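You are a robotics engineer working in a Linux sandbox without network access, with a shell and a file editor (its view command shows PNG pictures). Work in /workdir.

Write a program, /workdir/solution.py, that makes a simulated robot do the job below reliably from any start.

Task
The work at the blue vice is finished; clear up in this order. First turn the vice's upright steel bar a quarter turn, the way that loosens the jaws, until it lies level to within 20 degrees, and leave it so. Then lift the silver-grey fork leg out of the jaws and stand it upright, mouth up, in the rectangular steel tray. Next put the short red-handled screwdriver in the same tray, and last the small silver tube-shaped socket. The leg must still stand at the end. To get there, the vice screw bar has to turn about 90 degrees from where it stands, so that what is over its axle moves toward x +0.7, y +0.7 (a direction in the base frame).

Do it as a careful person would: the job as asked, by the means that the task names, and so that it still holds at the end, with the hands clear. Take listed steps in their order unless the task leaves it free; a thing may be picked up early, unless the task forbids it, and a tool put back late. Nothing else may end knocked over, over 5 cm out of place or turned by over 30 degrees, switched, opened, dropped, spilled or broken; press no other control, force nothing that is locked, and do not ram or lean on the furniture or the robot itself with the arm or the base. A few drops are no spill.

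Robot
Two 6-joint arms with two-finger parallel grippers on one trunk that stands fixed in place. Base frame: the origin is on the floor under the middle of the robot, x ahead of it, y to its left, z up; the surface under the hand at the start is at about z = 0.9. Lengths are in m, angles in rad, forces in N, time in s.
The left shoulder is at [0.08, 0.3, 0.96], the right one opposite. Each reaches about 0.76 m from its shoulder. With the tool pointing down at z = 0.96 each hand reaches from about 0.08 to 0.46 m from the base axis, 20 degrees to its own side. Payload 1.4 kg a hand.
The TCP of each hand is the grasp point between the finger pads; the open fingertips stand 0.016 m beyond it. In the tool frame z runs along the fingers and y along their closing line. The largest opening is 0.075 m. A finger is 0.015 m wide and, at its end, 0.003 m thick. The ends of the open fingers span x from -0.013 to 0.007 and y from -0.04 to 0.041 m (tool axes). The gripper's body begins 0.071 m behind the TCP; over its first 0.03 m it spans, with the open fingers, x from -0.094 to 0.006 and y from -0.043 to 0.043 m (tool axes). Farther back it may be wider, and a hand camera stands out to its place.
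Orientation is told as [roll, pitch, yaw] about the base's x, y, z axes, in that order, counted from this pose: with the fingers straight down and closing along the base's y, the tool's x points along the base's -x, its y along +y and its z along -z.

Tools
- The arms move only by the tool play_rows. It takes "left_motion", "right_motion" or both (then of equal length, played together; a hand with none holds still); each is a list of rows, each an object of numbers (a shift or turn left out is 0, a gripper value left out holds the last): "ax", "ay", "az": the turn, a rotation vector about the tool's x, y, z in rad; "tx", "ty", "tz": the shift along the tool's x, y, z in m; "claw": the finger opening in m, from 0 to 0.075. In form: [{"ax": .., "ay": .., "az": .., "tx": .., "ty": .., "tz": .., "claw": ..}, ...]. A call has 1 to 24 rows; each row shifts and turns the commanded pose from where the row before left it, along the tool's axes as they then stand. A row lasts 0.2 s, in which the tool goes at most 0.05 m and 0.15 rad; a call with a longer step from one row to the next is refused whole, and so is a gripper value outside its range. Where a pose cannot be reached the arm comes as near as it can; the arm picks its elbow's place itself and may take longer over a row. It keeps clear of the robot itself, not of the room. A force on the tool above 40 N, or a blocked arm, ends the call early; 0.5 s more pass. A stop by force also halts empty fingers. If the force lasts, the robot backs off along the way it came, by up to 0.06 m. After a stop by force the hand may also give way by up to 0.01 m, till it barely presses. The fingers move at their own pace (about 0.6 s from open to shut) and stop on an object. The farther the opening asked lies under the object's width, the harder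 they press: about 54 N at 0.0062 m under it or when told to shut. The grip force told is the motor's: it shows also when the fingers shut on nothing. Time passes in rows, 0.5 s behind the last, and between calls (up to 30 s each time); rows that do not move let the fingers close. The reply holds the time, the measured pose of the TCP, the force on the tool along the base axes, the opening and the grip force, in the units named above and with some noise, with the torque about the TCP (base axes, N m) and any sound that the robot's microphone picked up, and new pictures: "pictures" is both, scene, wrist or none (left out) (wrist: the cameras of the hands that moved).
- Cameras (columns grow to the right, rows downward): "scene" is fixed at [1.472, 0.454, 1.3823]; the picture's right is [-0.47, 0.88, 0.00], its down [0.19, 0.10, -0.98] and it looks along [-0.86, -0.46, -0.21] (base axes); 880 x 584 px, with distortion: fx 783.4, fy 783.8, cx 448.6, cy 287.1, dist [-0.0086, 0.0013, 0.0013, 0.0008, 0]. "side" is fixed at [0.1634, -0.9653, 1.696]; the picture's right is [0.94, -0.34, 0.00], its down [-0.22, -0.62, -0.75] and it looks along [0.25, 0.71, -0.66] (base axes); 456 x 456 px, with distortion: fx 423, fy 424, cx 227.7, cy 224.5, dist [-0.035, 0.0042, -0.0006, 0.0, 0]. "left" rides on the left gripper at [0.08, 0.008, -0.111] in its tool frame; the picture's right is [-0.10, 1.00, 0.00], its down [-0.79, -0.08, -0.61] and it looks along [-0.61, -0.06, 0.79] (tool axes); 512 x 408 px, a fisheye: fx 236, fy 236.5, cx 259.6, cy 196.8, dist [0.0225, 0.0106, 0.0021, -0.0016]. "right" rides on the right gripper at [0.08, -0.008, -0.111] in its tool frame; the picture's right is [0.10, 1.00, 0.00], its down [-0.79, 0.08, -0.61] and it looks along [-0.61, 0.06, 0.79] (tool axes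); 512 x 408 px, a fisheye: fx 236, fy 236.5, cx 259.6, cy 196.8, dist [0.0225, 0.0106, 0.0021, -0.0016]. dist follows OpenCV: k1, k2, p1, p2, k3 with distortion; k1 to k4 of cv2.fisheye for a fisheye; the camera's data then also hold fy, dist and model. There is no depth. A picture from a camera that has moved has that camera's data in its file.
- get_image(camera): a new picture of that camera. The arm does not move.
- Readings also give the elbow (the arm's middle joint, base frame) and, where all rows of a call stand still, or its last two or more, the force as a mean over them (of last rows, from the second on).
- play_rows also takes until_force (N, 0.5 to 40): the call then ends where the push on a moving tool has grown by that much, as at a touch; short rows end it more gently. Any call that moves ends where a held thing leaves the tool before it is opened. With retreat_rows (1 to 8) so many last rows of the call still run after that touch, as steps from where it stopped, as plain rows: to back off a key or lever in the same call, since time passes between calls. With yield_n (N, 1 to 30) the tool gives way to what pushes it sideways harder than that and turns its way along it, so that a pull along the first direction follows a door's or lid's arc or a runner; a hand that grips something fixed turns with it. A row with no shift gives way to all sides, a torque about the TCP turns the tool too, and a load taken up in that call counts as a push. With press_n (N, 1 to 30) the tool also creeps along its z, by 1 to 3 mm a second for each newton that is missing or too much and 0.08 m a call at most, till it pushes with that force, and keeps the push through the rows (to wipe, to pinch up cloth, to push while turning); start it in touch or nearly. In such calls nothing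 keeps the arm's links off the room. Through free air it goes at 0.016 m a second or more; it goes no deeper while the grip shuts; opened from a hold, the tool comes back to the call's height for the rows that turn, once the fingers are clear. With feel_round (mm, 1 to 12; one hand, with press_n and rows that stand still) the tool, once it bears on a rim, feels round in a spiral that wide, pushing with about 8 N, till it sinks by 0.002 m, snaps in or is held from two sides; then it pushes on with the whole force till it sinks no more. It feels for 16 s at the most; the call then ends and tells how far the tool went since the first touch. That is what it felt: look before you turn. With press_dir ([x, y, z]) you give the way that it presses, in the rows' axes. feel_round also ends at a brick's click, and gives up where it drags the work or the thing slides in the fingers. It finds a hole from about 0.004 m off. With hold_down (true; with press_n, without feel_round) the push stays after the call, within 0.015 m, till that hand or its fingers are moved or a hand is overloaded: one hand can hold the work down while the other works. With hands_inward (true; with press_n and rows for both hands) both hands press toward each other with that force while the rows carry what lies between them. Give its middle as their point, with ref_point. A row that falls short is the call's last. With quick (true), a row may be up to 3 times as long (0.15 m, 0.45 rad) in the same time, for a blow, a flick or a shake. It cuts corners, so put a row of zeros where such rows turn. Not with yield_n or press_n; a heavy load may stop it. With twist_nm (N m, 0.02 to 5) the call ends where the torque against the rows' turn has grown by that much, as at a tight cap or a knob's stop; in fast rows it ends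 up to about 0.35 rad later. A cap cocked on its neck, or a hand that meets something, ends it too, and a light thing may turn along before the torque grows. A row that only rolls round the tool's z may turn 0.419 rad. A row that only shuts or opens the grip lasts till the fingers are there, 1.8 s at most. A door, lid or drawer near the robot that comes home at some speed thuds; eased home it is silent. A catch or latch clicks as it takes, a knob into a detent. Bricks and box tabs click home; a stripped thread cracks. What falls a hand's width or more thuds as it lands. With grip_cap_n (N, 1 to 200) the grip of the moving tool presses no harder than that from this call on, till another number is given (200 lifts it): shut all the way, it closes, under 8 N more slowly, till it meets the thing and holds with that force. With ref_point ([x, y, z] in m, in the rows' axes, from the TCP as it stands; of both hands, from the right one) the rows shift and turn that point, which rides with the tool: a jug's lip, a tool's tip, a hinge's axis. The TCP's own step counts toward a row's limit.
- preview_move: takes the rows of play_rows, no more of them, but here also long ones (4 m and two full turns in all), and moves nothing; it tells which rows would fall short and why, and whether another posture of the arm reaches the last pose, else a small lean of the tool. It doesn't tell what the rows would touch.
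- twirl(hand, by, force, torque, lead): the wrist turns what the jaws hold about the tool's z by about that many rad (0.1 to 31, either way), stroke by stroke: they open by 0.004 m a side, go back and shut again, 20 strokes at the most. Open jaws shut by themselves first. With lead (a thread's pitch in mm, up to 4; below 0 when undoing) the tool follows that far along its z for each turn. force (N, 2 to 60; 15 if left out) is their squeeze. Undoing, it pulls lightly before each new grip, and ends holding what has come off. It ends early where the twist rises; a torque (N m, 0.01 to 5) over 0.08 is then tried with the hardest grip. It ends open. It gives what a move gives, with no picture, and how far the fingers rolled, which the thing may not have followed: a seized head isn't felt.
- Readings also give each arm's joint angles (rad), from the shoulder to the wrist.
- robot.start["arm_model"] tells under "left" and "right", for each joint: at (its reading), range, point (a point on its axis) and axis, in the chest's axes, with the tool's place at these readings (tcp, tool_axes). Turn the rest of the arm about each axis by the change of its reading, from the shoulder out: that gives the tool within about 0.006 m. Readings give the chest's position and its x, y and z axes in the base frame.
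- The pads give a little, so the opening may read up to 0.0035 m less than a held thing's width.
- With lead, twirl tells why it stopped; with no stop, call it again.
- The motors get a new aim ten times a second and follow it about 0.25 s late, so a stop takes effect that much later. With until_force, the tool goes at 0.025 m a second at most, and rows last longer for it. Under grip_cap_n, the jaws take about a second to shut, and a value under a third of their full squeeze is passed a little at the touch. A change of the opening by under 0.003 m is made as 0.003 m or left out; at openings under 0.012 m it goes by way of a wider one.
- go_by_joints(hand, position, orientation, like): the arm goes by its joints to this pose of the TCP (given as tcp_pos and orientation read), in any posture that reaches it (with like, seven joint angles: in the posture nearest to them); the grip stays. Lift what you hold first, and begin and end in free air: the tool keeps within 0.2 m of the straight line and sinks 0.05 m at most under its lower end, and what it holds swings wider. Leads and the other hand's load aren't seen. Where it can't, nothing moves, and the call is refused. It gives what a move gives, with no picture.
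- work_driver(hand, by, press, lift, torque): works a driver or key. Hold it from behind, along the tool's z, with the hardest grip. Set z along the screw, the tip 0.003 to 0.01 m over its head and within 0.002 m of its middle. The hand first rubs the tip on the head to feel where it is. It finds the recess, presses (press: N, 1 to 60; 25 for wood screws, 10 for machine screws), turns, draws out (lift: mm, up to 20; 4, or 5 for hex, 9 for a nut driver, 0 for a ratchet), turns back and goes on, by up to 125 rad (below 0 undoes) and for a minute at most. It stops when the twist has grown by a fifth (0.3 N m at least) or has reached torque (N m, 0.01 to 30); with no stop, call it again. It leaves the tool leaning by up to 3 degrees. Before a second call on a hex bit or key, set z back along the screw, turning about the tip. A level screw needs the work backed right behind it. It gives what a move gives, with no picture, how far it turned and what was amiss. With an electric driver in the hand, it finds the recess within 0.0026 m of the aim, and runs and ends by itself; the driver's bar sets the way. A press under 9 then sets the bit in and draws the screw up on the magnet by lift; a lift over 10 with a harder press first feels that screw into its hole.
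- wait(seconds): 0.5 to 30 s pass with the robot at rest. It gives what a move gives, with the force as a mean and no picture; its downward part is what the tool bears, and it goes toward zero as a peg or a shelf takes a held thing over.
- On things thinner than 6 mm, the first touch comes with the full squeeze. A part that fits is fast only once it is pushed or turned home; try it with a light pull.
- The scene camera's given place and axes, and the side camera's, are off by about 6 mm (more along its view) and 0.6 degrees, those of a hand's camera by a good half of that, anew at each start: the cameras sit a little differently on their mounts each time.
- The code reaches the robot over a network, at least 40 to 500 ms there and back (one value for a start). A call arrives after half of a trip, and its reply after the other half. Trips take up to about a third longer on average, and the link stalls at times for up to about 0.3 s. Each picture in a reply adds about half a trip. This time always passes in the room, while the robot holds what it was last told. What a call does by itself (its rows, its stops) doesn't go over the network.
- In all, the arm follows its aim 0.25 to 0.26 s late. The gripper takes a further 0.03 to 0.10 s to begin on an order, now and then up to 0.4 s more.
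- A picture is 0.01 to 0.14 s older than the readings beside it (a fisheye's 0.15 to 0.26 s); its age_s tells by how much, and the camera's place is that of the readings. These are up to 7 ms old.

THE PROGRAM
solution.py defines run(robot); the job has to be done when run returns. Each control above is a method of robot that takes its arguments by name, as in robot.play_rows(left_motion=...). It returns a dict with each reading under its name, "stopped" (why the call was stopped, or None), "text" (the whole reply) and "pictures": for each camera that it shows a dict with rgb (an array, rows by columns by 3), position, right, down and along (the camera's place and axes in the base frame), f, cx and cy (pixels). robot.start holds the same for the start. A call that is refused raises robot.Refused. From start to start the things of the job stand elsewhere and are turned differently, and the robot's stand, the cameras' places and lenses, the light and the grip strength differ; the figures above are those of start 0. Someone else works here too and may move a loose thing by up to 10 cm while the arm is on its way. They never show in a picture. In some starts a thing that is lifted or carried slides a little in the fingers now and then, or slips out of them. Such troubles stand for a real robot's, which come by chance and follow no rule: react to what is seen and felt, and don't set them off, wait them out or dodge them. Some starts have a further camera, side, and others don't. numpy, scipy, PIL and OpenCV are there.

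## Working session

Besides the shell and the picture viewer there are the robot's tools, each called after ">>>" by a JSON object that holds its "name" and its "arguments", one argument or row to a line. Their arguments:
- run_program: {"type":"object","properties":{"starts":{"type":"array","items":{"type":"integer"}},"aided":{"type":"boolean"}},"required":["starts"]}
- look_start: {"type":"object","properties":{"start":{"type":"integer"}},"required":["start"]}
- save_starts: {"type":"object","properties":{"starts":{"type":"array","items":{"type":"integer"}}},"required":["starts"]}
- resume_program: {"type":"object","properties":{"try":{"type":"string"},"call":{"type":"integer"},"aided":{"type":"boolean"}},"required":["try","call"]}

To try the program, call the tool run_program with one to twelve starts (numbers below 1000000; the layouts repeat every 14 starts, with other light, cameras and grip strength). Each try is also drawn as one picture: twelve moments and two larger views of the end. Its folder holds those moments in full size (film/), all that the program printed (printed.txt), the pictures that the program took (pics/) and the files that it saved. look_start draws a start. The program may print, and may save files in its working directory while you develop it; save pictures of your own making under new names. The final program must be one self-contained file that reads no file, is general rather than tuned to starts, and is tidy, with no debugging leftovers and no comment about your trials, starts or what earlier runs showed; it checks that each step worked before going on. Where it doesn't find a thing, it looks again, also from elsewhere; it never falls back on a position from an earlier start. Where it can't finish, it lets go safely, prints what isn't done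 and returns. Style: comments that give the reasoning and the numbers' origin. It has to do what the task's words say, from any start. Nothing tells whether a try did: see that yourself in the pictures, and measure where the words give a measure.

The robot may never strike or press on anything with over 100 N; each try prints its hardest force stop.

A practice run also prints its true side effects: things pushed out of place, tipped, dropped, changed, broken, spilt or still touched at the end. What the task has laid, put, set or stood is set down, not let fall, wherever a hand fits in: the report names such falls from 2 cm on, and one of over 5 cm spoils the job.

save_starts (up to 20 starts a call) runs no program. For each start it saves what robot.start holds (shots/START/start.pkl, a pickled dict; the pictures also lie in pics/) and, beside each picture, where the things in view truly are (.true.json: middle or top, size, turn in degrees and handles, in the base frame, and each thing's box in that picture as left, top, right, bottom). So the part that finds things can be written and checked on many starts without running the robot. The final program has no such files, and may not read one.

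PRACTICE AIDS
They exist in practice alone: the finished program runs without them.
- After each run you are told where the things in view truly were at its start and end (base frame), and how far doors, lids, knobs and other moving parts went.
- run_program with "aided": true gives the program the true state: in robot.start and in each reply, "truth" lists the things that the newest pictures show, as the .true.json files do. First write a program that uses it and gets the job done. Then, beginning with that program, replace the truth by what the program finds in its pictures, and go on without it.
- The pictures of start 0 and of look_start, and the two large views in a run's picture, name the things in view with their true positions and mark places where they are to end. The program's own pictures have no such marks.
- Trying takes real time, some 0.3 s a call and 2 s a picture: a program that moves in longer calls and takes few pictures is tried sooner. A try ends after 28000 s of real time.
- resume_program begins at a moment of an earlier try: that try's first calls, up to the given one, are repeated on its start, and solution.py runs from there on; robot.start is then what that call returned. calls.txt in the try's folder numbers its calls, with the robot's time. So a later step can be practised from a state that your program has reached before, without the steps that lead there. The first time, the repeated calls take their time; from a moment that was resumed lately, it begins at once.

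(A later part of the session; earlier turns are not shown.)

```bash
cd /workdir && cat src/g_bar.py src/f_job.py; head -45 runs/032_start125/dbg.txt | cut -c1-260
```

```text
# -------------------------------------------------------------------------------------- the bar

LEVEL = 90 * DEG


def bar_angle(bench):
    """How far the bar has gone from upright, its top toward the vice's left (-30 to 150 degrees)."""
    way = bench.where("bar").R[:, 2] @ bench.where("vice").R
    return wrap(np.arctan2(way[1], way[2]) - 60 * DEG, np.pi) + 60 * DEG


def pusher(bench, arm, side, angle, gap=0.0):
    """The shut fingers behind the bar's upper end, which leans so far to that side (1: left)."""
    vice = bench.where("vice")
    along = np.array([0, side * np.sin(angle), np.cos(angle)])
    ahead = np.array([0, side * np.cos(angle), -np.sin(angle)])
    # From the TCP to the bar's middle: first the fingers' flank pushes, at last their underside.
    touch = 0.012 - 0.005 * np.sin(angle) ** 2
    # The jaw's body is 18 mm behind the bar, so the tips reach well over it only once beside that.
    depth = np.interp(angle, (55 * DEG, LEVEL), (-0.001, 0.007))
    # They push 68 mm from the axle, just short of the bar's knob.
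    point = vice.outer(AXLE + [depth, 0, 0] + 0.068 * along - (touch + gap) * ahead)
    return Pose(point, tool_axes(bearing(vice.outer(AXLE) - arm.foot), 50 * DEG))


def loosen_vice(bench):
    """Push the bar's top to the left: anticlockwise, seen from the front, undoes the screw."""
    arm = min(bench.arms, key=lambda arm: abs(bench.where("vice").inner(arm.foot)[1]))
    lag = 9 * DEG  # the soft arm trails by 11 mm under the bar's 4 N
    for _ in range(4):
        # Should it ever be past level, the other end is the upper one and goes to the right.
        side = 1 if bar_angle(bench) < LEVEL else -1
        angle = LEVEL - abs(bar_angle(bench) - LEVEL)
        bench.travel(arm, pusher(bench, arm, side, angle, 0.018).backed(0.05))
        bench.look(arm.side)
        arm.grip(0)
        arm.move(pusher(bench, arm, side, angle, 0.018))
        arm.settle(pusher(bench, arm, side, angle, 0.018), within=0.0025)
        arm.move(*[pusher(bench, arm, side, a) for a in np.linspace(angle, LEVEL + lag, 12)], speed=CREEP)
        arm.rest()
        off = arm.pose.shifted(0.02 * UP)
        arm.move(off, off.backed(0.08), partly=True)
        bench.lose("bar")
        bench.watch(arm, "vice")
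        bench.look()
        bench.find("bar", bench.arms)
        if abs(bar_angle(bench) - LEVEL) < 10 * DEG:  # half of what the task allows
            return
    raise GiveUp("the bar doesn't come level")


# ------------------------------------------------------------------- looking and keeping clear

def level_way(heading):
    """The level unit vector with this bearing."""
    return np.array([np.cos(heading), np.sin(heading), 0])


def tightness(margin):
    """The cost of a margin; 8 mm, twice the hand's usual miss, make it e times smaller."""
    return np.exp(-margin / 0.008)


class Bench:
    """The two arms, the cameras and what is known of the things on the bench."""

    def __init__(self, robot):
        self.belief = Belief()
        self.arms = [Arm(robot, side, self.belief) for side in ("left", "right")]
        self.sight = Sight(robot, self.belief)
        self.pictures, self.fits = [], {}

    def where(self, name):
        return self.belief.pose(name)

    def other(self, arm):
        return self.arms[arm is self.arms[0]]

    def lose(self, name):
        """Forget where a thing was, so that it is searched for without bias."""
        self.belief.frames.pop(name, None)

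    def look(self, *cameras):
        """Take pictures (with every camera, if none is named) and refine all that is known."""
        self.pictures = [self.sight.take(camera) for camera in cameras or self.sight.fixed + ["left", "right"]]
        self.fits = {name: [] for name in SHAPES}
        for name in LOOSE:
            if name in self.belief.frames:  # it may have been nudged since the last look
                self.belief.loosen(name, spread((0.001, 0.001, 0), (0, 0, 0.5 * DEG)))
        for picture in self.pictures:
            arm = self.belief.arms.get(picture.camera)
            if arm and arm.opening > OPEN - 0.001:
                self.sight.calibrate(picture)
            for name in SHAPES:
                if name in self.belief.frames:
                    self.fits[name].append(self.sight.track(picture, name))

    def shows(self, name):
        """Whether the last look shows a thing, where it was believed to be or anywhere else."""
        return seen(self.fits[name]) or self.sight.discover(self.pictures, name)

    def find(self, name, free):
        """Make sure of a thing's place: by the last look, else from elsewhere with the free arms."""
        # Three headings that span the bench, each from near the arm's foot and, if there is room, from farther out.
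        for heading, out in itertools.product((-0.2, 0.4, -0.8), (0.19, 0.3)):
            if self.shows(name):
                return
            for arm in free:
                pose = self.drawn_back(arm, heading, out)
                if out < 0.2 or "vice" in self.belief.frames and self.clearance(arm, [arm.joints_for(pose)]) > 0.04:
                    self.travel(arm, pose)
            self.look()
        if not self.shows(name):
            raise GiveUp(f"the {name} can't be found")

    def gaps(self, centres, radii, ignore=()):
        """How far each of these balls is from the bench and from all known things."""
        gaps = [np.full(centres.shape[:-1], 1.0)]
        if "vice" in self.belief.frames and "bench" not in ignore:  # its front edge runs under the jaws
            local = self.where("vice").inner(centres)
            gaps.append(np.hypot(np.maximum(-local[..., 0], 0), np.maximum(local[..., 2], 0)))
        for name in set(SHAPES) & set(self.belief.frames) - set(ignore):
            local = self.where(name).inner(centres)
            if name == "tray":  # its wall, 22 mm from foot to rim
                gaps.append(np.hypot(np.maximum(np.abs(beyond_rim(local) + 0.011) - 0.011, 0),
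                                     np.maximum(local[..., 2] - RIM_HEIGHT, 0)))
            else:  # a touch may topple the leg, so it counts as 15 mm thicker
                gaps.append(SHAPES[name].distance(local) - 0.015 * (name == "leg"))
        return np.min(gaps, axis=0) - radii

    def clearance(self, arm, path):
        """The least gap between the arm, with its hand open, and anything known along a joint path."""
        centres, radii = (np.array(part) for part in zip(*(arm.balls(q, OPEN) for q in path)))
        return self.gaps(centres, radii).min()

    def drawn_back(self, arm, heading, out=0.19):
        """A pose close to the arm's own foot, well above the bench and short of the vice."""
        return Pose(arm.foot * [1, 1, 0] + out * level_way(heading) + (BENCH + 0.2) * UP, tool_axes(heading, 35 * DEG))

    def travel(self, arm, pose):
        """Go to a pose by the joints, hand open: straight if that is clear, else by way of the arm's foot."""
        goal = arm.joints_for(pose)
        if goal is None:
            raise GiveUp(f"the {arm.side} arm can't reach where it has to go")
        out, back = (arm.joints_for(self.drawn_back(arm, arm.sense * q[0])) for q in (arm.q, goal))
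        routes = []
        for stops in ([], [out], [back], [out, back]):
            stops = [arm.q] + stops + [goal]
            path = np.concatenate([np.linspace(a, b, int(np.abs(b - a).max() / 0.04) + 2)
                                   for a, b in zip(stops, stops[1:])])
            # A gap of 3 cm is enough; then the route with the fewest stops wins.
            routes.append((min(self.clearance(arm, path), 0.03) - 0.002 * len(stops), path))
        if not arm.follow(max(routes, key=lambda route: route[0])[1], FAST, claw=OPEN):
            raise GiveUp(f"the {arm.side} arm was stopped on its way")

    def watch(self, arm, name):
        """Draw the arm back with its camera toward a thing."""
        self.travel(arm, self.drawn_back(arm, np.clip(bearing(self.where(name).p - arm.foot), -0.9, 0.9)))
        # Here friction explains a gap of 8 mm; more is left from a row that fell short, and would stay for good.
        if norm(arm.aim.p - arm.reading.p) > 0.008:
            arm.aim = arm.reading

    def survey(self):
        """Bring both hands up to where they see the bench, and find everything."""
        for arm in self.arms:
            if arm.pose.p[2] < BENCH + 0.05:  # it starts low in front of the bench: back first, then up
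                back = self.drawn_back(arm, bearing(arm.pose.p - arm.foot))
                arm.move(Pose([*back.p[:2], arm.pose.p[2] + 0.02], arm.pose.R), speed=FAST)
            self.travel(arm, self.drawn_back(arm, 0.0))
        self.look()
        for name in ("vice",) + LOOSE:
            self.find(name, self.arms)
        for picture in self.pictures:
            for name in ("leg", "bar"):
                self.sight.track(picture, name)
  1 l survey n7 true (243,362,906) lag (-3,-1,-1) [-0.1  0.3  0.1] w75.1 el2.22  
  2 l travel<survey n9 true (252,300,1096) lag (-1,-0,3) [-0.3 -0.3  0.3] w75.1 el1.81  
  3 r survey n7 true (252,-299,904) lag (-2,1,1) [-0.   0.1  0.1] w75.1 el2.22  
  4 r travel<survey n8 true (251,-299,1097) lag (-0,-1,3) [-0.1 -0.6 -0.2] w75.1 el1.80  
      TRUTH bar (0.0,); leg (481, 270, 1124, 0.0, 0); screwdriver (665, -255, 912, 34.0, 0); tray (647, 49, 916, 72.0, 0); socket (553, -339, 916, 152.0, 0)
  6 l rest<take n1 true (252,300,1097) lag (-2,0,3) [-0.3 -0.3  0.3] w75.1 el1.80  
  7 r rest<take n1 true (250,-299,1097) lag (-0,-1,3) [-0.1 -0.4 -0.2] w75.1 el1.80  
      look scene 
      look left 
      look right 
      EST 
      discover vice ['scene', 'left', 'right'] True vice (483,275,900) y-0 t0.0; leg (483,275,1124) y-0 t0.0; bar 0
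      discover tray ['scene', 'left', 'right'] True vice (484,272,900) y-0 t0.0; leg (484,272,1124) y-0 t0.0; tray (650,49,916) y72 t0.1; bar 0
      discover screwdriver ['scene', 'left', 'right'] True vice (483,273,900) y-0 t0.0; leg (483,273,1124) y-0 t0.0; tray (650,50,916) y72 t0.1; scre (670,-252,912) y34 t0.0; bar 0
      discover socket ['scene', 'left', 'right'] True vice (484,273,900) y-0 t0.0; leg (484,273,1124) y-0 t0.0; tray (651,50,916) y72 t0.1; scre (672,-252,912) y34 t0.0; sock (559,-336,916) up; bar 0
  8 l travel<loosen_vice n6 true (351,247,1050) lag (-0,0,-3) [ 0.1  0.  -0. ] w75.1 el2.12  
  9 l rest<take n1 true (352,246,1049) lag (0,0,-2) [ 0.1 -0.1  0.1] w75.1 el2.13  
      look left vice 0.71/135 d3.9 | bar 0.92/75 d0.2 | leg 0.66/35 d0.7 | tray 0.84/77 d2.0 | scre 0.93/58 d0.9 | sock 0.70/33 d0.6
      EST vice (484,273,900) y-0 t0.1; leg (484,274,1124) y-0 t0.1; tray (652,51,916) y71 t0.2; scre (671,-251,912) y34 t0.0; sock (558,-336,916) up; bar 0
 10 l grip<loosen_vice n1 true (352,247,1045) lag (0,0,-2) [ 0.1 -0.1  0.1] w0.0 el2.13  
 11 l loosen_vice n7 true (389,242,1017) lag (1,1,-3) [ 0.1  0.2 -0. ] w0.0 el2.17  
 12 l settle<loosen_vice n3 true (390,244,1014) lag (1,1,-2) [ 0.1  0.3 -0.1] w0.0 el2.17  
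 13 l loosen_vice n24 true (391,316,994) lag (1,10,-6) [1.8 0.3 1.5] w0.0 el2.26  
 14 l loosen_vice n14 true (387,310,988) lag (11,31,-46) [6.5 2.4 5.4] w0.0 el2.32 STOP stopped in row 14 (left hand): the force on the tool passed its limit at 45 N (the readings are from after the stop); the commanded pose is now the measured one {'stops so 
 15 l rest<loosen_vice n1 true (388,312,989) lag (-1,-1,-1) [-0.3  0.3 -0.2] w0.0 el2.32  {'stops so far': '1, the hardest at 45 N'}
 16 l rest<loosen_vice n1 true (388,312,989) lag (-1,-1,-1) [-0.3  0.3 -0.2] w0.0 el2.32  {'stops so far': '1, the hardest at 45 N'}
 17 l loosen_vice n11 true (330,331,1050) lag (-4,-3,6) [-1.8  0.6 -1.5] w0.0 el2.20  {'stops so far': '1, the hardest at 45 N'}
 18 l travel<watch n6 true (254,290,1095) lag (-5,-1,5) [-1.6  1.1 -1.2] w75.1 el1.83  {'stops so far': '1, the hardest at 45 N'}
      TRUTH bar (53.80000000000018,); leg (480, 270, 1124, 0.0, 0)
 20 l rest<take n1 true (254,289,1095) lag (-4,-1,5) [-1.6  1.1 -1.2] w75.1 el1.83  {'stops so far': '1, the hardest at 45 N'}
 21 r rest<take n1 true (252,-295,1097) lag (-0,-1,2) [-0.1 -0.3 -0.2] w75.1 el1.80  {'stops so far': '1, the hardest at 45 N'}
      look scene vice 0.76/148 d0.2 | leg 0.87/99 d0.7 | tray 0.81/106 d0.9 | scre 0.78/107 d0.3 | sock 0.76/98 d0.4
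      look left vice 0.68/146 d0.8 | leg 0.67/52 d0.4 | tray 0.91/65 d0.8 | scre 0.85/48 d0.6 | sock 0.65/31 d0.5
      look right vice 0.77/146 d0.9 | leg 0.95/95 d0.5 | tray 0.91/82 d0.8 | scre 1.00/46 d0.3 | sock 0.66/56 d0.4
      EST vice (483,273,900) y0 t0.1; leg (482,273,1123) y0 t0.1; tray (650,51,916) y72 t0.2; scre (671,-251,912) y34 t0.0; sock (558,-336,916) up
      discover bar ['scene', 'left', 'right'] True vice (483,273,900) y0 t0.1; leg (482,273,1123) y0 t0.1; tray (650,51,916) y72 t0.2; scre (671,-251,912) y34 t0.0; sock (558,-336,916) up; bar 54
 22 l travel<loosen_vice n6 true (353,320,1041) lag (-3,-4,-2) [-1.9  1.1 -1.2] w75.1 el2.20  {'stops so far': '1, the hardest at 45 N'}
 23 l rest<take n1 true (353,320,1040) lag (-3,-4,-1) [-1.9  1.  -1.3] w75.1 el2.20  {'stops so far': '1, the hardest at 45 N'}
      look left vice 0.60/124 d1.5 | bar 0.84/73 d0.3 | leg 0.79/34 d0.3 | tray 0.96/55 d1.8 | scre 0.91/54 d1.0 | sock 0.71/28 d0.7
      EST vice (482,273,900) y0 t0.1; leg (482,273,1123) y0 t0.1; tray (650,51,916) y72 t0.2; scre (670,-251,912) y34 t0.0; sock (557,-336,916) up; bar 54
 24 l grip<loosen_vice n1 true (354,319,1040) lag (-3,-4,-1) [-1.9  1.  -1.3] w0.0 el2.20  {'stops so far': '1, the hardest at 45 N'}
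 25 l loosen_vice n6 true (393,320,1010) lag (-5,-8,-3) [-2.   1.  -0.9] w0.0 el2.24  {'stops so far': '1, the hardest at 45 N'}
 26 l settle<loosen_vice n3 true (391,315,1006) lag (-7,-8,-1) [-2.1  1.4 -1.2] w0.0 el2.25  {'stops so far': '1, the hardest at 45 N'}
 27 l settle<loosen_vice n3 true (390,313,1005) lag (-7,-8,1) [-2.2  1.3 -1.3] w0.0 el2.25  {'stops so far': '1, the hardest at 45 N'}
 28 l settle<loosen_vice n3 true (388,312,1004) lag (-7,-7,3) [-2.2  1.  -1.2] w0.0 el2.25  {'stops so far': '1, the hardest at 45 N'}
```

```bash
cd /workdir && cat src/e_motion.py src/c_arm.py; ls runs/032_start125 runs/032_start125/pics runs/032_start125/film; cat runs/032_start125/calls.txt | head -30 | cut -c1-200
```

```text
# --------------------------------------------------------------------------------------- motion

OPEN = 0.075
STRAIGHT_ELBOW = 0.24  # the elbow's reading with the arm stretched out
# Speeds in m per row of 0.2 s.  A row turns 3.5 rad per m of that, within its limits of 0.05 m and 0.15 rad.
FAST, SLOW, CREEP = 0.035, 0.012, 0.004
STIFFNESS = np.array([80, 80, 80, 10, 10, 10])  # N m per rad, from the joints' sag under a weight


class Arm:
    """One arm: its readings, the pose that it was last told, and moves in true coordinates."""

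    def __init__(self, robot, side, belief):
        self.robot, self.side, self.belief = robot, side, belief
        self.chain = Chain(robot.start, side)
        self.foot = self.chain.points[0]
        self.sense = np.sign(self.chain.axes[0, 2])  # the arms' first joints turn opposite ways
        belief.add_arm(self)
        self.q = np.array(robot.start[side + "_joint angles"])[JOINTS]
        self.read(robot.start)
        self.aim = self.reading

    def read(self, reply):
        """Take over the readings of a reply."""
        q = np.array(reply[self.side + "_joint angles"])[JOINTS]
        # The posture's error is a new one after about a radian of the joints' travel.
        self.belief.fade(self.side, np.exp(-norm(q - self.q)), Belief.POSTURE_ERROR)
        self.reply, self.q = reply, q
        axes = Rotation.from_euler("xyz", reply[self.side + "_orientation"]).as_matrix() @ TOOL_DOWN
        self.reading = Pose(reply[self.side + "_tcp_pos"], axes)
        self.opening = reply[self.side + "_grip_width"]

    @property
    def pose(self):
        return self.true_pose(self.q)

    def true_pose(self, q):
        """Where the tool is believed to be at these readings."""
        errors = self.belief[self.side + " arm"]
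        return self.chain.forward(q + errors[:6])[0].shifted(errors[6:]).nudged(self.belief[self.side])

    def balls(self, q, opening=None):
        """The balls that cover the arm, where they are believed to be at these readings."""
        errors = self.belief[self.side + " arm"]
        centres, radii = self.chain.balls(q + errors[:6], self.opening if opening is None else opening)
        return centres + errors[6:] + self.belief[self.side][:3], radii

    def joints_for(self, pose, near=None, slack=0.03):
        """Readings at which the tool truly has this pose with so many rad left in all joints, or None."""
        errors = self.belief[self.side + " arm"]
        if near is None:  # a middling posture, facing the target
            near = np.array([self.sense * bearing(pose.p - self.foot), 0.3, 1.4, 0.3, np.pi / 2, 0.0])
        q = self.chain.solve(pose.nudged(-self.belief[self.side]).shifted(-errors[6:]), near, errors[:6], slack)
        return q if q is not None and q[2] > STRAIGHT_ELBOW + slack else None

    def line(self, poses, partly=False):
        """Joint path along straight lines through these poses; if it leaves the reach, None or the part before."""
        path, here = [self.q], self.pose
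        for pose in poses:
            twist = here.twist_to(pose)
            steps = int(max(norm(twist[:3]) / 0.02, norm(twist[3:]) / 0.1)) + 1
            for step in range(1, steps + 1):
                path.append(self.joints_for(here.nudged(twist * step / steps), path[-1]))
                if path[-1] is None:
                    return path[:-1] if partly else None
            here = pose
        return path

    def spare_reach(self, points, axes):
        """How much longer the arm is than it has to be for the tool to have these poses.

        By the arm's model the last two axes cross at (-44, 0, -166) mm in the tool's frame, 75 mm
        from the forearm's end, and the two long links span 512 mm with the elbow just bent.
        """
        wrist = points + axes @ [-0.044, 0, -0.166] - self.foot - self.belief[self.side + " arm"][6:]
        out = unit(wrist * [1, 1, 0])
        link = unit(out * (out @ axes[:, 2])[..., None] + axes[2, 2] * UP)
        return 0.512 - norm(wrist - 0.075 * link - 0.02 * out - 0.041 * UP)

    def aim_for(self, q, load=0.0):
        """The aim at which the soft joints stand at q while the hand bears this weight."""
        return self.chain.forward(q + load * self.chain.forward(q)[2][2] / STIFFNESS)[0]

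    def follow(self, path, speed, weight=0.0, **options):
        """Play a joint path, eased at both ends; a weight is taken up before it and put down after it."""
        if path is None:
            raise GiveUp(f"the {self.side} arm can't reach where it has to go")
        states = np.array([np.r_[path[0], 0]] + [np.r_[q, weight] for q in path] + [np.r_[path[-1], 0]])
        aims = [self.aim_for(state[:6], state[6]) for state in states]
        twists = np.array([a.twist_to(b) for a, b in zip(aims, aims[1:])])
        marks = np.r_[0, np.cumsum(np.maximum(norm(twists[:, :3]), norm(twists[:, 3:]) / 3.5) + 1e-9)]
        count = int(marks[-1] / speed) + 3
        steps = np.minimum(np.minimum(np.arange(count) + 1, count - np.arange(count)), 3)
        along = np.cumsum(steps) / steps.sum()
        states = np.transpose([np.interp(along * marks[-1], marks, column) for column in states.T])
        # The last aim lies a little off the path's beginning; that gap is closed on the way.
        gap = aims[0].twist_to(self.aim)
        return self.play([self.aim_for(state[:6], state[6]).nudged(gap * (1 - share))
                          for state, share in zip(states, along)], **options)

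    def move(self, *poses, speed=SLOW, partly=False, **options):
        """Go along straight lines through these true poses; partly: as far as the arm reaches."""
        return self.follow(self.line(poses, partly), speed, **options)

    def play(self, aims, claw=None, **options):
        """Send these aims as rows, with one opening or one each; False if the robot stopped or fell short."""
        steps = list(zip(aims, np.broadcast_to(claw, len(aims))))
        for first in range(0, len(aims), 24):  # the most rows that a call takes
            rows = []
            for aim, opening in steps[first:first + 24]:
                step = (self.aim.twist_to(aim).reshape(2, 3) @ self.aim.R).ravel()
                rows.append(dict(zip(("tx", "ty", "tz", "ax", "ay", "az"), map(float, step))))
                if opening is not None:
                    rows[-1]["claw"] = float(opening)
                self.aim = aim
            self.read(self.robot.play_rows(**{self.side + "_motion": rows}, **options))
            if self.reply["stopped"] or any("out of reach" in key for key in self.reply):
                self.aim = self.reading  # the robot now aims at about where it is
                return False
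        return True

    def rest(self, **options):
        """Stand still till the readings do too, so that a picture belongs to them."""
        for _ in range(4):
            before = self.reading
            self.play([self.aim], **options)
            if norm(before.twist_to(self.reading) * [1, 1, 1, 0.2, 0.2, 0.2]) < 0.002:
                break
        return self.reply

    def settle(self, pose, within=0.004):
        """Friction leaves the tool short of its aim: aim past by most of what is missing, a few times."""
        for _ in range(3):
            miss = self.pose.twist_to(pose)
            if norm(miss[:3]) < within and norm(miss[3:]) < 1.5 * DEG:
                break
            miss /= max(1 / 0.7, norm(miss[:3]) / 0.015, norm(miss[3:]) / 0.08)  # no more than friction explains
            self.play([self.aim.nudged(miss / 2), self.aim.nudged(miss), self.aim.nudged(miss)])

    def grip(self, opening):
        """Open or shut the fingers; such a row lasts till they are there."""
        self.play([self.aim], claw=opening)


# ----------------------------------------------------------------------------------- kinematics

JOINTS = [0, 1, 3, 4, 5, 6]  # the third of the seven told joints is fixed


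class Chain:
    """One arm's kinematics, from robot.start["arm_model"]."""

    def __init__(self, start, side):
        model = start["arm_model"][side]
        chest = told_pose(start["chest position"], start["chest axes"])
        self.zero = np.array(model["at"])[JOINTS]
        self.low, self.high = np.array(model["range"])[JOINTS].T
        self.points = chest.outer(np.array(model["point"])[JOINTS])
        self.axes = unit(np.array(model["axis"])[JOINTS] @ chest.R.T)
        self.tool = chest @ told_pose(model["tcp"], model["tool_axes"])

    def forward(self, q):
        """The tool's pose, a point on each joint's axis, and the tool's twist per joint angle."""
        p, R = np.zeros(3), np.eye(3)
        points, axes = np.empty((6, 3)), np.empty((6, 3))
        for i in range(6):
            points[i], axes[i] = p + R @ self.points[i], R @ self.axes[i]
            R = R @ turn(self.axes[i] * (q[i] - self.zero[i]))
            p = points[i] - R @ self.points[i]
        tool = Pose(p, R) @ self.tool
        return tool, points, np.c_[np.cross(axes, tool.p - points), axes].T

    def solve(self, pose, q, offsets, margin):
        """Joint readings near q that give this pose, margin rad inside their ranges, or None."""
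        scale = np.array([1, 1, 1, 0.2, 0.2, 0.2])  # a rad weighs as much as the hand is long
        for _ in range(40):
            tool, _, slopes = self.forward(q + offsets)
            miss, slopes = tool.twist_to(pose) * scale, slopes * scale[:, None]
            if norm(miss) < 2e-4:
                return q
            step = np.linalg.solve(slopes.T @ slopes + 1e-4 * np.eye(6), slopes.T @ miss)
            q = np.clip(q + step * min(1, 0.4 / np.abs(step).max()), self.low + margin, self.high - margin)
        return None

    def balls(self, q, opening):
        """Centres and radii of balls that cover fingers, palm, wrist, camera and both links."""
        tool, points, _ = self.forward(q)
        hand = hand_balls(opening)
        links = np.r_[np.linspace(points[1], points[2], 6), np.linspace(points[2], points[3], 7)]
        return np.r_[tool.outer(hand[:, :3]), links], np.r_[hand[:, 3], np.full(len(links), 0.045)]


# (x, y, z, radius) in the tool's frame, from the gripper's data; a finger's y counts from its pad.
FINGER_BALLS = [(-0.001, 0.002, 0.009, 0.009), (-0.003, 0.003, -0.004, 0.011), (-0.007, 0.005, -0.020, 0.015),
                (-0.012, 0.012, -0.043, 0.022), (-0.040, 0.012, -0.048, 0.022), (-0.070, 0.012, -0.055, 0.020)]
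HAND_BALLS = ([(x, y, -0.080, 0.025) for x in (-0.016, -0.072) for y in (-0.028, 0, 0.028)]
              + [(-0.044, 0, -0.120, 0.034), (-0.044, 0, -0.166, 0.040), (-0.100, 0, -0.166, 0.040),
                 (-0.044, 0, -0.205, 0.042), (0.030, 0, -0.122, 0.010), (0.058, 0, -0.122, 0.010),
                 (0.090, 0, -0.122, 0.020)])


def hand_balls(opening):
    """Rows of (x, y, z, radius) for the hand at this opening; the last one is the camera."""
    return np.array([(x, s * (opening / 2 + y), z, r) for s in (-1, 1) for x, y, z, r in FINGER_BALLS] + HAND_BALLS)


# --------------------------------------------------------------------------------------- belief

def spread(shift, angle):
    """Standard deviations of a twist; each of the two may be one number or three."""
    return np.r_[np.broadcast_to(shift, 3), np.broadcast_to(angle, 3)]


class Belief:
    """One Kalman filter over the errors of all frames: hands, cameras and things.

    A frame rides on a parent (or on the room) at a nominal pose, which its six errors correct.
    A hand's nominal pose comes from its joint readings, corrected by the joints' offsets.
    """

    # Wrist joints are read some 2 degrees off, the big ones under 1, and the arm's foot 7 mm.
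    ARM_ERRORS = np.r_[np.array([0.8, 0.8, 0.8, 2.2, 2.2, 2.2]) * DEG, [0.008] * 3]
    # What is left over changes with the posture.
    POSTURE_ERROR = spread(0.0025, 0.35 * DEG)
    # A fit's own bias: the solid models are simpler than the things.
    FIT_ERROR = spread(0.0006, 0.12 * DEG)

    def __init__(self):
        self.x, self.P = np.zeros(0), np.zeros((0, 0))
        self.slots, self.frames, self.arms = {}, {}, {}

    def __getitem__(self, name):
        return self.x[self.slots[name]]

    def snapshot(self):
        return self.x.copy(), self.P.copy(), dict(self.slots), dict(self.frames)

    def restore(self, snapshot):
        self.x, self.P, self.slots, self.frames = (part.copy() for part in snapshot)

    def forget(self, name, sigma):
        """Start these errors afresh at zero, unrelated to all others."""
        if name not in self.slots:
            self.slots[name] = slice(len(self.x), len(self.x) + len(sigma))
            self.x, self.P = np.pad(self.x, (0, len(sigma))), np.pad(self.P, (0, len(sigma)))
        self.fade(name, 0.0, sigma)

    def fade(self, name, kept, sigma):
        """Keep only a part of these errors; the rest is drawn anew."""
        slot = self.slots[name]
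        self.x[slot] *= kept
        self.P[slot] *= kept
        self.P[:, slot] *= kept
        self.loosen(name, sigma * np.sqrt(1 - kept ** 2))

    def loosen(self, name, sigma):
        """Allow that these errors have changed by so much."""
        self.P[self.slots[name], self.slots[name]] += np.diag(np.square(sigma))

    def add_arm(self, arm):
        self.arms[arm.side] = arm
        self.forget(arm.side + " arm", self.ARM_ERRORS)
        self.forget(arm.side, self.POSTURE_ERROR)

    def place(self, name, pose, sigma, parent=None):
        """Believe a frame to be at this pose on its parent, give or take sigma."""
        self.frames[name] = parent, pose
        self.forget(name, sigma)

    def pose(self, name):
        """Where a frame is in the room, with its errors corrected."""
        if name in self.arms:
            return self.arms[name].true_pose(self.arms[name].q)
        parent, nominal = self.frames[name]
        return self.pose(parent) @ nominal.nudged(self[name]) if parent else nominal.nudged(self[name])

    def slopes(self, name, point):
        """The twist of a frame about a point, per unit of each error."""
        slopes = np.zeros((6, len(self.x)))
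        slopes[:, self.slots[name]] = np.eye(6)
        parent = None if name in self.arms else self.frames[name][0]
        if name in self.arms:
            arm = self.arms[name]
            slopes[:, self.slots[name + " arm"]] = np.c_[arm.chain.forward(arm.q)[2], np.eye(6, 3)]
        elif parent:
            slopes = np.kron(np.eye(2), self.pose(parent).R) @ slopes
        slopes = lever(point - self.pose(name).p) @ slopes
        return slopes + self.slopes(parent, point) if parent else slopes

    def relative(self, name, camera):
        """Slopes and covariance of the twist of a frame as a camera sees it."""
        point = self.pose(name).p
        slopes = self.slopes(name, point) - self.slopes(camera, point)
        return slopes, slopes @ self.P @ slopes.T + np.diag(self.FIT_ERROR ** 2)

    def update(self, name, camera, fit):
        """Share a fit's twist out among all the errors that could have caused it."""
        slopes, prior = self.relative(name, camera)
        gain = self.P @ slopes.T @ np.linalg.inv(prior)
        self.x += gain @ fit.twist
        self.P -= gain @ (prior - fit.covariance) @ gain.T
runs/032_start125:
calls.txt
dbg.txt
film
film.png
pics
printed.txt
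rec.pkl
solution.py
v007_left.jpg
v007_right.jpg
v007_scene.jpg
v009_left.jpg
v021_left.jpg
v021_right.jpg
v021_scene.jpg
v023_left.jpg
v035_left.jpg
v035_right.jpg
v035_scene.jpg
v038_left.jpg
v041_left.jpg
v043_left.jpg
v047_left.jpg
v047_right.jpg
v047_scene.jpg
v051_left.jpg
v051_right.jpg
v051_scene.jpg
v058_left.jpg
v058_right.jpg
v058_scene.jpg
v063_left.jpg
v063_right.jpg
v063_scene.jpg
v068_left.jpg
v068_right.jpg
v068_scene.jpg
v079_left.jpg
v079_right.jpg
v079_scene.jpg
v088_left.jpg
v088_right.jpg
v088_scene.jpg
v093_left.jpg
v093_right.jpg
v093_scene.jpg
v098_left.jpg
v098_right.jpg
v098_scene.jpg
v109_left.jpg
v109_right.jpg
v109_scene.jpg
v118_left.jpg
v118_right.jpg
v118_scene.jpg
v123_left.jpg
v123_right.jpg
v123_scene.jpg

runs/032_start125/film:
00_0s.png
01_37s.png
02_58s.png
03_81s.png
04_96s.png
05_111s.png
06_156s.png
07_171s.png
08_190s.png
09_215s.png
10_256s.png
11_268s.png

runs/032_start125/pics:
000_left.json
000_left.png
000_right.json
000_right.png
000_scene.json
000_scene.png
000_side.json
000_side.png
006_scene.json
006_scene.png
007_left.json
007_left.png
008_right.json
008_right.png
011_left.json
011_left.png
024_scene.json
024_scene.png
025_left.json
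025_left.png
026_right.json
026_right.png
029_left.json
029_left.png
042_scene.json
042_scene.png
043_left.json
043_left.png
044_right.json
044_right.png
048_left.json
048_left.png
052_left.json
052_left.png
055_left.json
055_left.png
057_scene.json
057_scene.png
058_left.json
058_left.png
059_right.json
059_right.png
062_scene.json
062_scene.png
063_left.json
063_left.png
064_right.json
064_right.png
070_scene.json
070_scene.png
071_left.json
071_left.png
072_right.json
072_right.png
076_scene.json
076_scene.png
077_left.json
077_left.png
078_right.json
078_right.png
081_scene.json
081_scene.png
082_left.json
082_left.png
083_right.json
083_right.png
094_scene.json
094_scene.png
095_left.json
095_left.png
096_right.json
096_right.png
104_scene.json
104_scene.png
105_left.json
105_left.png
106_right.json
106_right.png
109_scene.json
109_scene.png
110_left.json
110_left.png
111_right.json
111_right.png
114_scene.json
114_scene.png
115_left.json
115_left.png
116_right.json
116_right.png
126_scene.json
126_scene.png
127_left.json
127_left.png
128_right.json
128_right.png
136_scene.json
136_scene.png
137_left.json
137_left.png
138_right.json
138_right.png
141_scene.json
141_scene.png
142_left.json
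142_left.png
143_right.json
143_right.png
1 2.1 s play_rows
2 4.5 s play_rows
3 6.5 s play_rows
4 8.8 s play_rows
5 8.8 s get_image
6 9.7 s play_rows
7 10.5 s play_rows
8 36.8 s play_rows
9 37.6 s play_rows
10 39.3 s play_rows
11 41.3 s play_rows
12 42.4 s play_rows
13 47.8 s play_rows
14 51.3 s play_rows
15 52.1 s play_rows
16 52.9 s play_rows
17 55.6 s play_rows
18 57.5 s play_rows
19 57.5 s get_image
20 58.4 s play_rows
21 59.2 s play_rows
22 68.3 s play_rows
23 69.0 s play_rows
24 70.9 s play_rows
25 72.7 s play_rows
26 73.9 s play_rows
27 75.1 s play_rows
28 76.2 s play_rows
29 80.8 s play_rows
30 81.6 s play_rows
```

```bash
cd /workdir && sed -n 45,80p runs/032_start125/dbg.txt | cut -c1-200; for d in runs/032_*; do echo $d; grep -E "loosen_vice|TRUTH bar" $d/dbg.txt | head -9 | cut -c1-130 | grep -vE "travel|grip|leg .*screw"; done
```

```text
 28 l settle<loosen_vice n3 true (388,312,1004) lag (-7,-7,3) [-2.2  1.  -1.2] w0.0 el2.25  {'stops so far': '1, the hardest at 45 N'}
 29 l loosen_vice n20 true (409,348,954) lag (-13,-7,-12) [-1.5  3.  -0.9] w0.0 el2.41  {'stops so far': '1, the hardest at 45 N'}
 30 l rest<loosen_vice n1 true (409,348,954) lag (-13,-7,-12) [-1.5  3.  -0.9] w0.0 el2.41  {'stops so far': '1, the hardest at 45 N'}
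 31 l loosen_vice n11 true (348,356,1018) lag (-4,-5,5) [-1.5  0.3 -1.6] w0.0 el2.33  {'stops so far': '1, the hardest at 45 N'}
 32 l travel<watch n7 true (257,290,1092) lag (-7,-2,8) [-1.9  0.7 -0.9] w75.1 el1.85  {'stops so far': '1, the hardest at 45 N'}
      TRUTH bar (84.80000000000018,)
 34 l rest<take n1 true (257,290,1092) lag (0,0,0) [0. 0. 0.] w75.1 el1.85  {'stops so far': '1, the hardest at 45 N'}
 35 r rest<take n1 true (251,-296,1097) lag (-0,-1,2) [-0.1 -0.3 -0.2] w75.1 el1.80  {'stops so far': '1, the hardest at 45 N'}
      look scene vice 0.76/146 d0.3 | leg 0.86/100 d0.6 | tray 0.81/106 d0.8 | scre 0.78/107 d0.2 | sock 0.78/98 d0.4
      look left vice 0.69/144 d0.9 | leg 0.69/49 d0.4 | tray 0.91/65 d0.7 | scre 0.84/49 d0.6 | sock 0.65/31 d0.6
      look right vice 0.78/143 d0.6 | leg 0.97/95 d0.5 | tray 0.91/82 d0.6 | scre 1.00/46 d0.3 | sock 0.68/56 d0.4
      EST vice (482,273,900) y0 t0.1; leg (481,273,1123) y0 t0.1; tray (650,51,916) y72 t0.3; scre (670,-251,912) y34 t0.0; sock (557,-336,916) up
      discover bar ['scene', 'left', 'right'] True vice (482,273,900) y0 t0.1; leg (481,273,1123) y0 t0.1; tray (650,51,916) y72 t0.3; scre (670,-251,912) y34 t0.0; sock (557,-336,916) up; bar 84
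 36 r travel<watch n7 true (224,-201,1098) lag (-0,-2,2) [ 0.2 -0.2 -0.1] w75.1 el1.80  {'stops so far': '1, the hardest at 45 N'}
 37 l travel<grip_leg n12 true (389,278,1228) lag (3,1,-5) [ 0.3 -0.3 -0.2] w75.1 el2.29  {'stops so far': '1, the hardest at 45 N'}
 38 l rest<take n1 true (389,277,1227) lag (3,1,-5) [ 0.3 -0.3 -0.2] w75.1 el2.29  {'stops so far': '1, the hardest at 45 N'}
      look left leg 0.93/87 d2.9
      EST vice (482,273,900) y0 t0.1; leg (481,273,1123) y0 t0.1; tray (650,51,916) y72 t0.3; scre (670,-251,912) y34 t0.0; sock (557,-336,916) up; bar 84
 39 l grip_leg<stand_leg n7 true (437,275,1221) lag (4,1,2) [ 0.1 -0.9 -0.2] w75.1 el2.23  {'stops so far': '1, the hardest at 45 N'}
 40 l settle<grip_leg n3 true (440,275,1225) lag (4,1,1) [ 0.2 -0.5 -0.4] w75.1 el2.23  {'stops so far': '1, the hardest at 45 N'}
 41 l rest<take n1 true (440,275,1225) lag (4,1,1) [ 0.2 -0.5 -0.5] w75.1 el2.23  {'stops so far': '1, the hardest at 45 N'}
      look left leg 0.93/109 d1.4
      EST vice (482,273,900) y0 t0.1; leg (481,273,1124) y0 t0.1; tray (650,51,916) y72 t0.3; scre (670,-251,912) y34 t0.0; sock (557,-336,916) up; bar 84
 42 l grip_leg<stand_leg n14 true (480,273,1219) lag (5,0,-2) [ 0.  -0.3 -0.1] w75.1 el2.15  {'stops so far': '1, the hardest at 45 N'}
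 43 l rest<take n1 true (480,273,1219) lag (5,0,-2) [ 0.  -0.3 -0.1] w75.1 el2.15  {'stops so far': '1, the hardest at 45 N'}
      look left vice* 0.18/22 d1.9 | bar* 0.17/59 d3.6 | leg 0.80/134 d0.9
      EST vice (482,273,900) y0 t0.1; leg (481,273,1124) y0 t0.1; tray (650,51,916) y72 t0.3; scre (670,-251,912) y34 t0.0; sock (557,-336,916) up; bar 84
 44 l grip<grip_leg n1 true (480,273,1219) lag (5,1,-2) [ 0.1 -0.2 -0.2] w39.8 el2.15  {'stops so far': '1, the hardest at 45 N'}
 46 l rest<take n1 true (480,273,1219) lag (5,1,-2) [ 0.1 -0.2 -0.2] w39.8 el2.15  {'stops so far': '1, the hardest at 45 N'}
 47 r rest<take n1 true (224,-200,1099) lag (-0,-2,1) [ 0.1 -0.2 -0.2] w75.1 el1.80  {'stops so far': '1, the hardest at 45 N'}
      look scene vice 0.73/148 d0.2 | bar 0.78/36 d0.1 | leg 0.86/95 d0.6 | tray 0.81/106 d0.6 | scre 0.77/107 d0.3 | sock 0.81/98 d0.3
      look left vice* 0.11/19 d1.5 | bar* 0.12/56 d2.2 | leg 0.80/105 d0.3
      look right vice 0.77/90 d7.7 | bar 0.89/46 d0.4 | tray 0.96/80 d2.1 | scre 0.98/48 d0.5 | sock 0.68/56 d0.3
      EST vice (482,273,900) y0 t0.1; leg (481,273,1124) y0 t0.1; tray (650,50,916) y72 t0.3; scre (670,-251,912) y34 t0.1; sock (557,-336,916) up; bar 84
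 48 l carry_leg<stand_leg n19 true (707,74,1163) lag (-0,-2,-7) [ 0.4  1.1 -0.6] w39.8 el1.13  {'stops so far': '1, the hardest at 45 N'}
      TRUTH leg (709, 73, 1066, -15.0, 0)
runs/032_start124
 12 l loosen_vice n7 true (435,238,1016) lag (2,-1,-2) [-0.2 -0.3  0.1] w0.0 el2.04  
 13 l settle<loosen_vice n3 true (439,237,1016) lag (-0,-1,-4) [-0.1  0.3  0.1] w0.0 el2.04  
 14 l settle<loosen_vice n3 true (439,237,1016) lag (-1,-0,-4) [-0.2  0.6  0.2] w0.0 el2.04  
 15 l loosen_vice n24 true (440,308,996) lag (-2,11,-8) [2.  0.9 1.5] w0.0 el2.13  
 16 l loosen_vice n14 true (453,333,957) lag (-8,2,-13) [0.3 2.4 0.3] w0.0 el2.23  
 17 l rest<loosen_vice n1 true (453,333,957) lag (-8,2,-13) [0.3 2.4 0.3] w0.0 el2.23  
runs/032_start125
 11 l loosen_vice n7 true (389,242,1017) lag (1,1,-3) [ 0.1  0.2 -0. ] w0.0 el2.17  
 12 l settle<loosen_vice n3 true (390,244,1014) lag (1,1,-2) [ 0.1  0.3 -0.1] w0.0 el2.17  
 13 l loosen_vice n24 true (391,316,994) lag (1,10,-6) [1.8 0.3 1.5] w0.0 el2.26  
 14 l loosen_vice n14 true (387,310,988) lag (11,31,-46) [6.5 2.4 5.4] w0.0 el2.32 STOP stopped in row 14 (left hand): the force o
 15 l rest<loosen_vice n1 true (388,312,989) lag (-1,-1,-1) [-0.3  0.3 -0.2] w0.0 el2.32  {'stops so far': '1, the hardest at 45 N
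 16 l rest<loosen_vice n1 true (388,312,989) lag (-1,-1,-1) [-0.3  0.3 -0.2] w0.0 el2.32  {'stops so far': '1, the hardest at 45 N
runs/032_start126
 10 l loosen_vice n7 true (478,-65,1018) lag (3,-1,-3) [-0.1 -0.2 -0.1] w0.0 el1.23  
 11 l settle<loosen_vice n3 true (480,-65,1014) lag (3,-1,-3) [-0.2 -0.4 -0.3] w0.0 el1.23  
 12 l loosen_vice n24 true (533,-17,1001) lag (8,9,-12) [ 1.9 -0.2  1.6] w0.0 el1.24  
 13 l loosen_vice n14 true (559,-9,965) lag (-2,9,-22) [2.3 2.2 0.9] w0.0 el1.30  
 14 l rest<loosen_vice n1 true (560,-9,966) lag (-2,9,-22) [2.3 2.2 0.9] w0.0 el1.30  
 15 l loosen_vice n11 true (512,29,1030) lag (-3,2,3) [ 0.  -0.3 -0.1] w0.0 el1.44  
runs/032_start127
 12 l loosen_vice n7 true (385,238,1018) lag (1,0,-4) [-0.   0.2  0.2] w0.0 el2.20  
 13 l settle<loosen_vice n3 true (385,238,1016) lag (1,1,-4) [0.2 0.2 0.1] w0.0 el2.20  
 14 l loosen_vice n24 true (388,312,995) lag (-0,9,-6) [1.5 0.8 1.4] w0.0 el2.29  
 15 l loosen_vice n14 true (401,334,954) lag (-6,2,-12) [0.1 2.1 0.4] w0.0 el2.42  
 16 l rest<loosen_vice n1 true (400,334,954) lag (-6,2,-12) [0.1 2.1 0.4] w0.0 el2.42  
 17 l loosen_vice n11 true (336,339,1018) lag (1,1,6) [ 0.2 -0.9 -0.1] w0.0 el2.30  
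runs/032_start128
 10 l loosen_vice n6 true (407,-69,1014) lag (3,-4,-1) [-0.6  0.   0.2] w0.0 el1.53  
 11 l settle<loosen_vice n3 true (409,-72,1012) lag (2,-4,1) [-0.5 -0.3 -0. ] w0.0 el1.52  
 12 l loosen_vice n24 true (463,-24,1001) lag (7,8,-11) [ 1.9 -0.3  1.6] w0.0 el1.56  
 13 l loosen_vice n14 true (487,-16,962) lag (-2,7,-20) [2.2 2.1 0.7] w0.0 el1.66  
 14 l rest<loosen_vice n1 true (487,-15,963) lag (-2,7,-20) [2.2 2.1 0.7] w0.0 el1.66  
 15 l loosen_vice n11 true (444,28,1029) lag (-2,2,1) [-0.1 -0.1 -0.2] w0.0 el1.72  
runs/032_start129
 11 l loosen_vice n7 true (441,195,1016) lag (2,1,-2) [-0.3 -0.1 -0.3] w0.0 el1.98  
 12 l settle<loosen_vice n3 true (443,195,1016) lag (1,1,-4) [-0.   0.4 -0.2] w0.0 el1.99  
 13 l settle<loosen_vice n3 true (443,196,1015) lag (1,1,-4) [ 0.2  0.6 -0.1] w0.0 el1.99  
 14 l loosen_vice n24 true (445,270,994) lag (-1,12,-8) [2.  0.5 1.6] w0.0 el2.10  
 15 l loosen_vice n13 true (458,292,957) lag (-8,3,-14) [0.4 2.4 0.4] w0.0 el2.21  
 16 l rest<loosen_vice n1 true (458,292,957) lag (-8,3,-14) [0.4 2.4 0.4] w0.0 el2.21  
runs/032_start130
 12 l loosen_vice n7 true (386,238,1018) lag (0,0,-4) [-0.2  0.2 -0.1] w0.0 el2.19  
 13 l settle<loosen_vice n3 true (386,238,1015) lag (0,0,-4) [-0.3  0.2 -0.2] w0.0 el2.20  
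 14 l loosen_vice n24 true (387,309,995) lag (-0,11,-7) [2.3 0.6 1.7] w0.0 el2.29  
 15 l loosen_vice n14 true (401,333,955) lag (-7,3,-12) [0.6 2.3 0.5] w0.0 el2.41  
 16 l rest<loosen_vice n1 true (401,333,955) lag (-7,3,-12) [0.6 2.3 0.5] w0.0 el2.41  
 17 l loosen_vice n11 true (339,340,1018) lag (-1,0,5) [ 0.4 -0.5 -0.3] w0.0 el2.31  
runs/032_start131
 12 l loosen_vice n7 true (382,239,1018) lag (0,1,-4) [ 0.1  0.3 -0.1] w0.0 el2.20  
 13 l settle<loosen_vice n3 true (382,240,1014) lag (1,0,-2) [ 0.2  0.2 -0.1] w0.0 el2.21  
 14 l loosen_vice n24 true (383,312,998) lag (-0,8,-7) [1.5 0.6 1.2] w0.0 el2.28  
 15 l loosen_vice n15 true (397,336,953) lag (-7,2,-12) [0.2 2.3 0.4] w0.0 el2.42  
 16 l rest<loosen_vice n1 true (396,336,953) lag (-7,2,-12) [0.2 2.3 0.4] w0.0 el2.42  
 17 l loosen_vice n11 true (335,343,1019) lag (-1,-0,3) [-0.2 -0.4 -0.5] w0.0 el2.30  
runs/032_start132
 11 l loosen_vice n7 true (389,243,1019) lag (0,-0,-5) [-0.   0.1 -0.1] w0.0 el2.17  
 12 l settle<loosen_vice n3 true (389,242,1016) lag (-0,-0,-5) [-0.   0.3 -0.3] w0.0 el2.18  
 13 l loosen_vice n24 true (391,315,994) lag (-1,9,-6) [1.6 0.9 1.5] w0.0 el2.28  
 14 l loosen_vice n14 true (405,337,954) lag (-7,3,-12) [0.3 1.9 0.7] w0.0 el2.40  
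 15 l rest<loosen_vice n1 true (405,337,954) lag (-7,3,-12) [0.3 1.9 0.7] w0.0 el2.40  
 16 l loosen_vice n11 true (342,343,1018) lag (-1,1,5) [ 0.1 -0.6 -0.2] w0.0 el2.29  
runs/032_start133
 12 l loosen_vice n7 true (386,242,1017) lag (0,1,-4) [-0.1  0.2 -0.3] w0.0 el2.20  
 13 l settle<loosen_vice n3 true (385,242,1014) lag (1,1,-2) [ 0.  -0.1  0.1] w0.0 el2.21  
 14 l loosen_vice n24 true (386,314,995) lag (0,9,-5) [2.  0.6 1.5] w0.0 el2.30  
 15 l loosen_vice n15 true (399,338,953) lag (-6,3,-11) [0.4 2.2 0.6] w0.0 el2.43  
 16 l rest<loosen_vice n1 true (399,338,953) lag (-6,2,-11) [0.4 2.2 0.6] w0.0 el2.43  
 17 l loosen_vice n11 true (336,344,1017) lag (0,-0,5) [ 0.2 -0.6 -0.2] w0.0 el2.31  
runs/032_start134
 12 l loosen_vice n7 true (430,192,1011) lag (5,-1,3) [-0.  -0.7 -0.3] w0.0 el2.01  
 13 l settle<loosen_vice n3 true (436,190,1014) lag (4,-1,3) [ 0.1 -0.8 -0.3] w0.0 el1.99  
 14 l loosen_vice n24 true (439,265,998) lag (-1,9,-7) [1.3 0.7 1.2] w0.0 el2.11  
 15 l loosen_vice n14 true (451,286,955) lag (-7,3,-12) [0.7 2.5 0.6] w0.0 el2.23  
 16 l rest<loosen_vice n1 true (452,286,955) lag (-7,3,-12) [0.7 2.5 0.6] w0.0 el2.23  
 17 l loosen_vice n11 true (389,299,1018) lag (1,0,6) [ 0.1 -0.9 -0.1] w0.0 el2.19  
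runs/032_start143
 11 l loosen_vice n7 true (443,186,1013) lag (4,0,1) [-0.2 -0.5 -0.1] w0.0 el1.99  
 12 l settle<loosen_vice n3 true (447,187,1013) lag (4,-0,2) [-0.1 -0.7 -0.1] w0.0 el1.98  
 13 l loosen_vice n24 true (451,262,996) lag (-1,9,-9) [1.4 0.9 1.2] w0.0 el2.10  
 14 l loosen_vice n13 true (463,282,958) lag (-8,3,-15) [0.6 2.9 0.3] w0.0 el2.21  
 15 l rest<loosen_vice n1 true (463,282,958) lag (-8,3,-15) [0.6 2.9 0.3] w0.0 el2.21  
 16 l loosen_vice n11 true (401,295,1021) lag (0,1,6) [ 0.  -0.9 -0.2] w0.0 el2.18  
```

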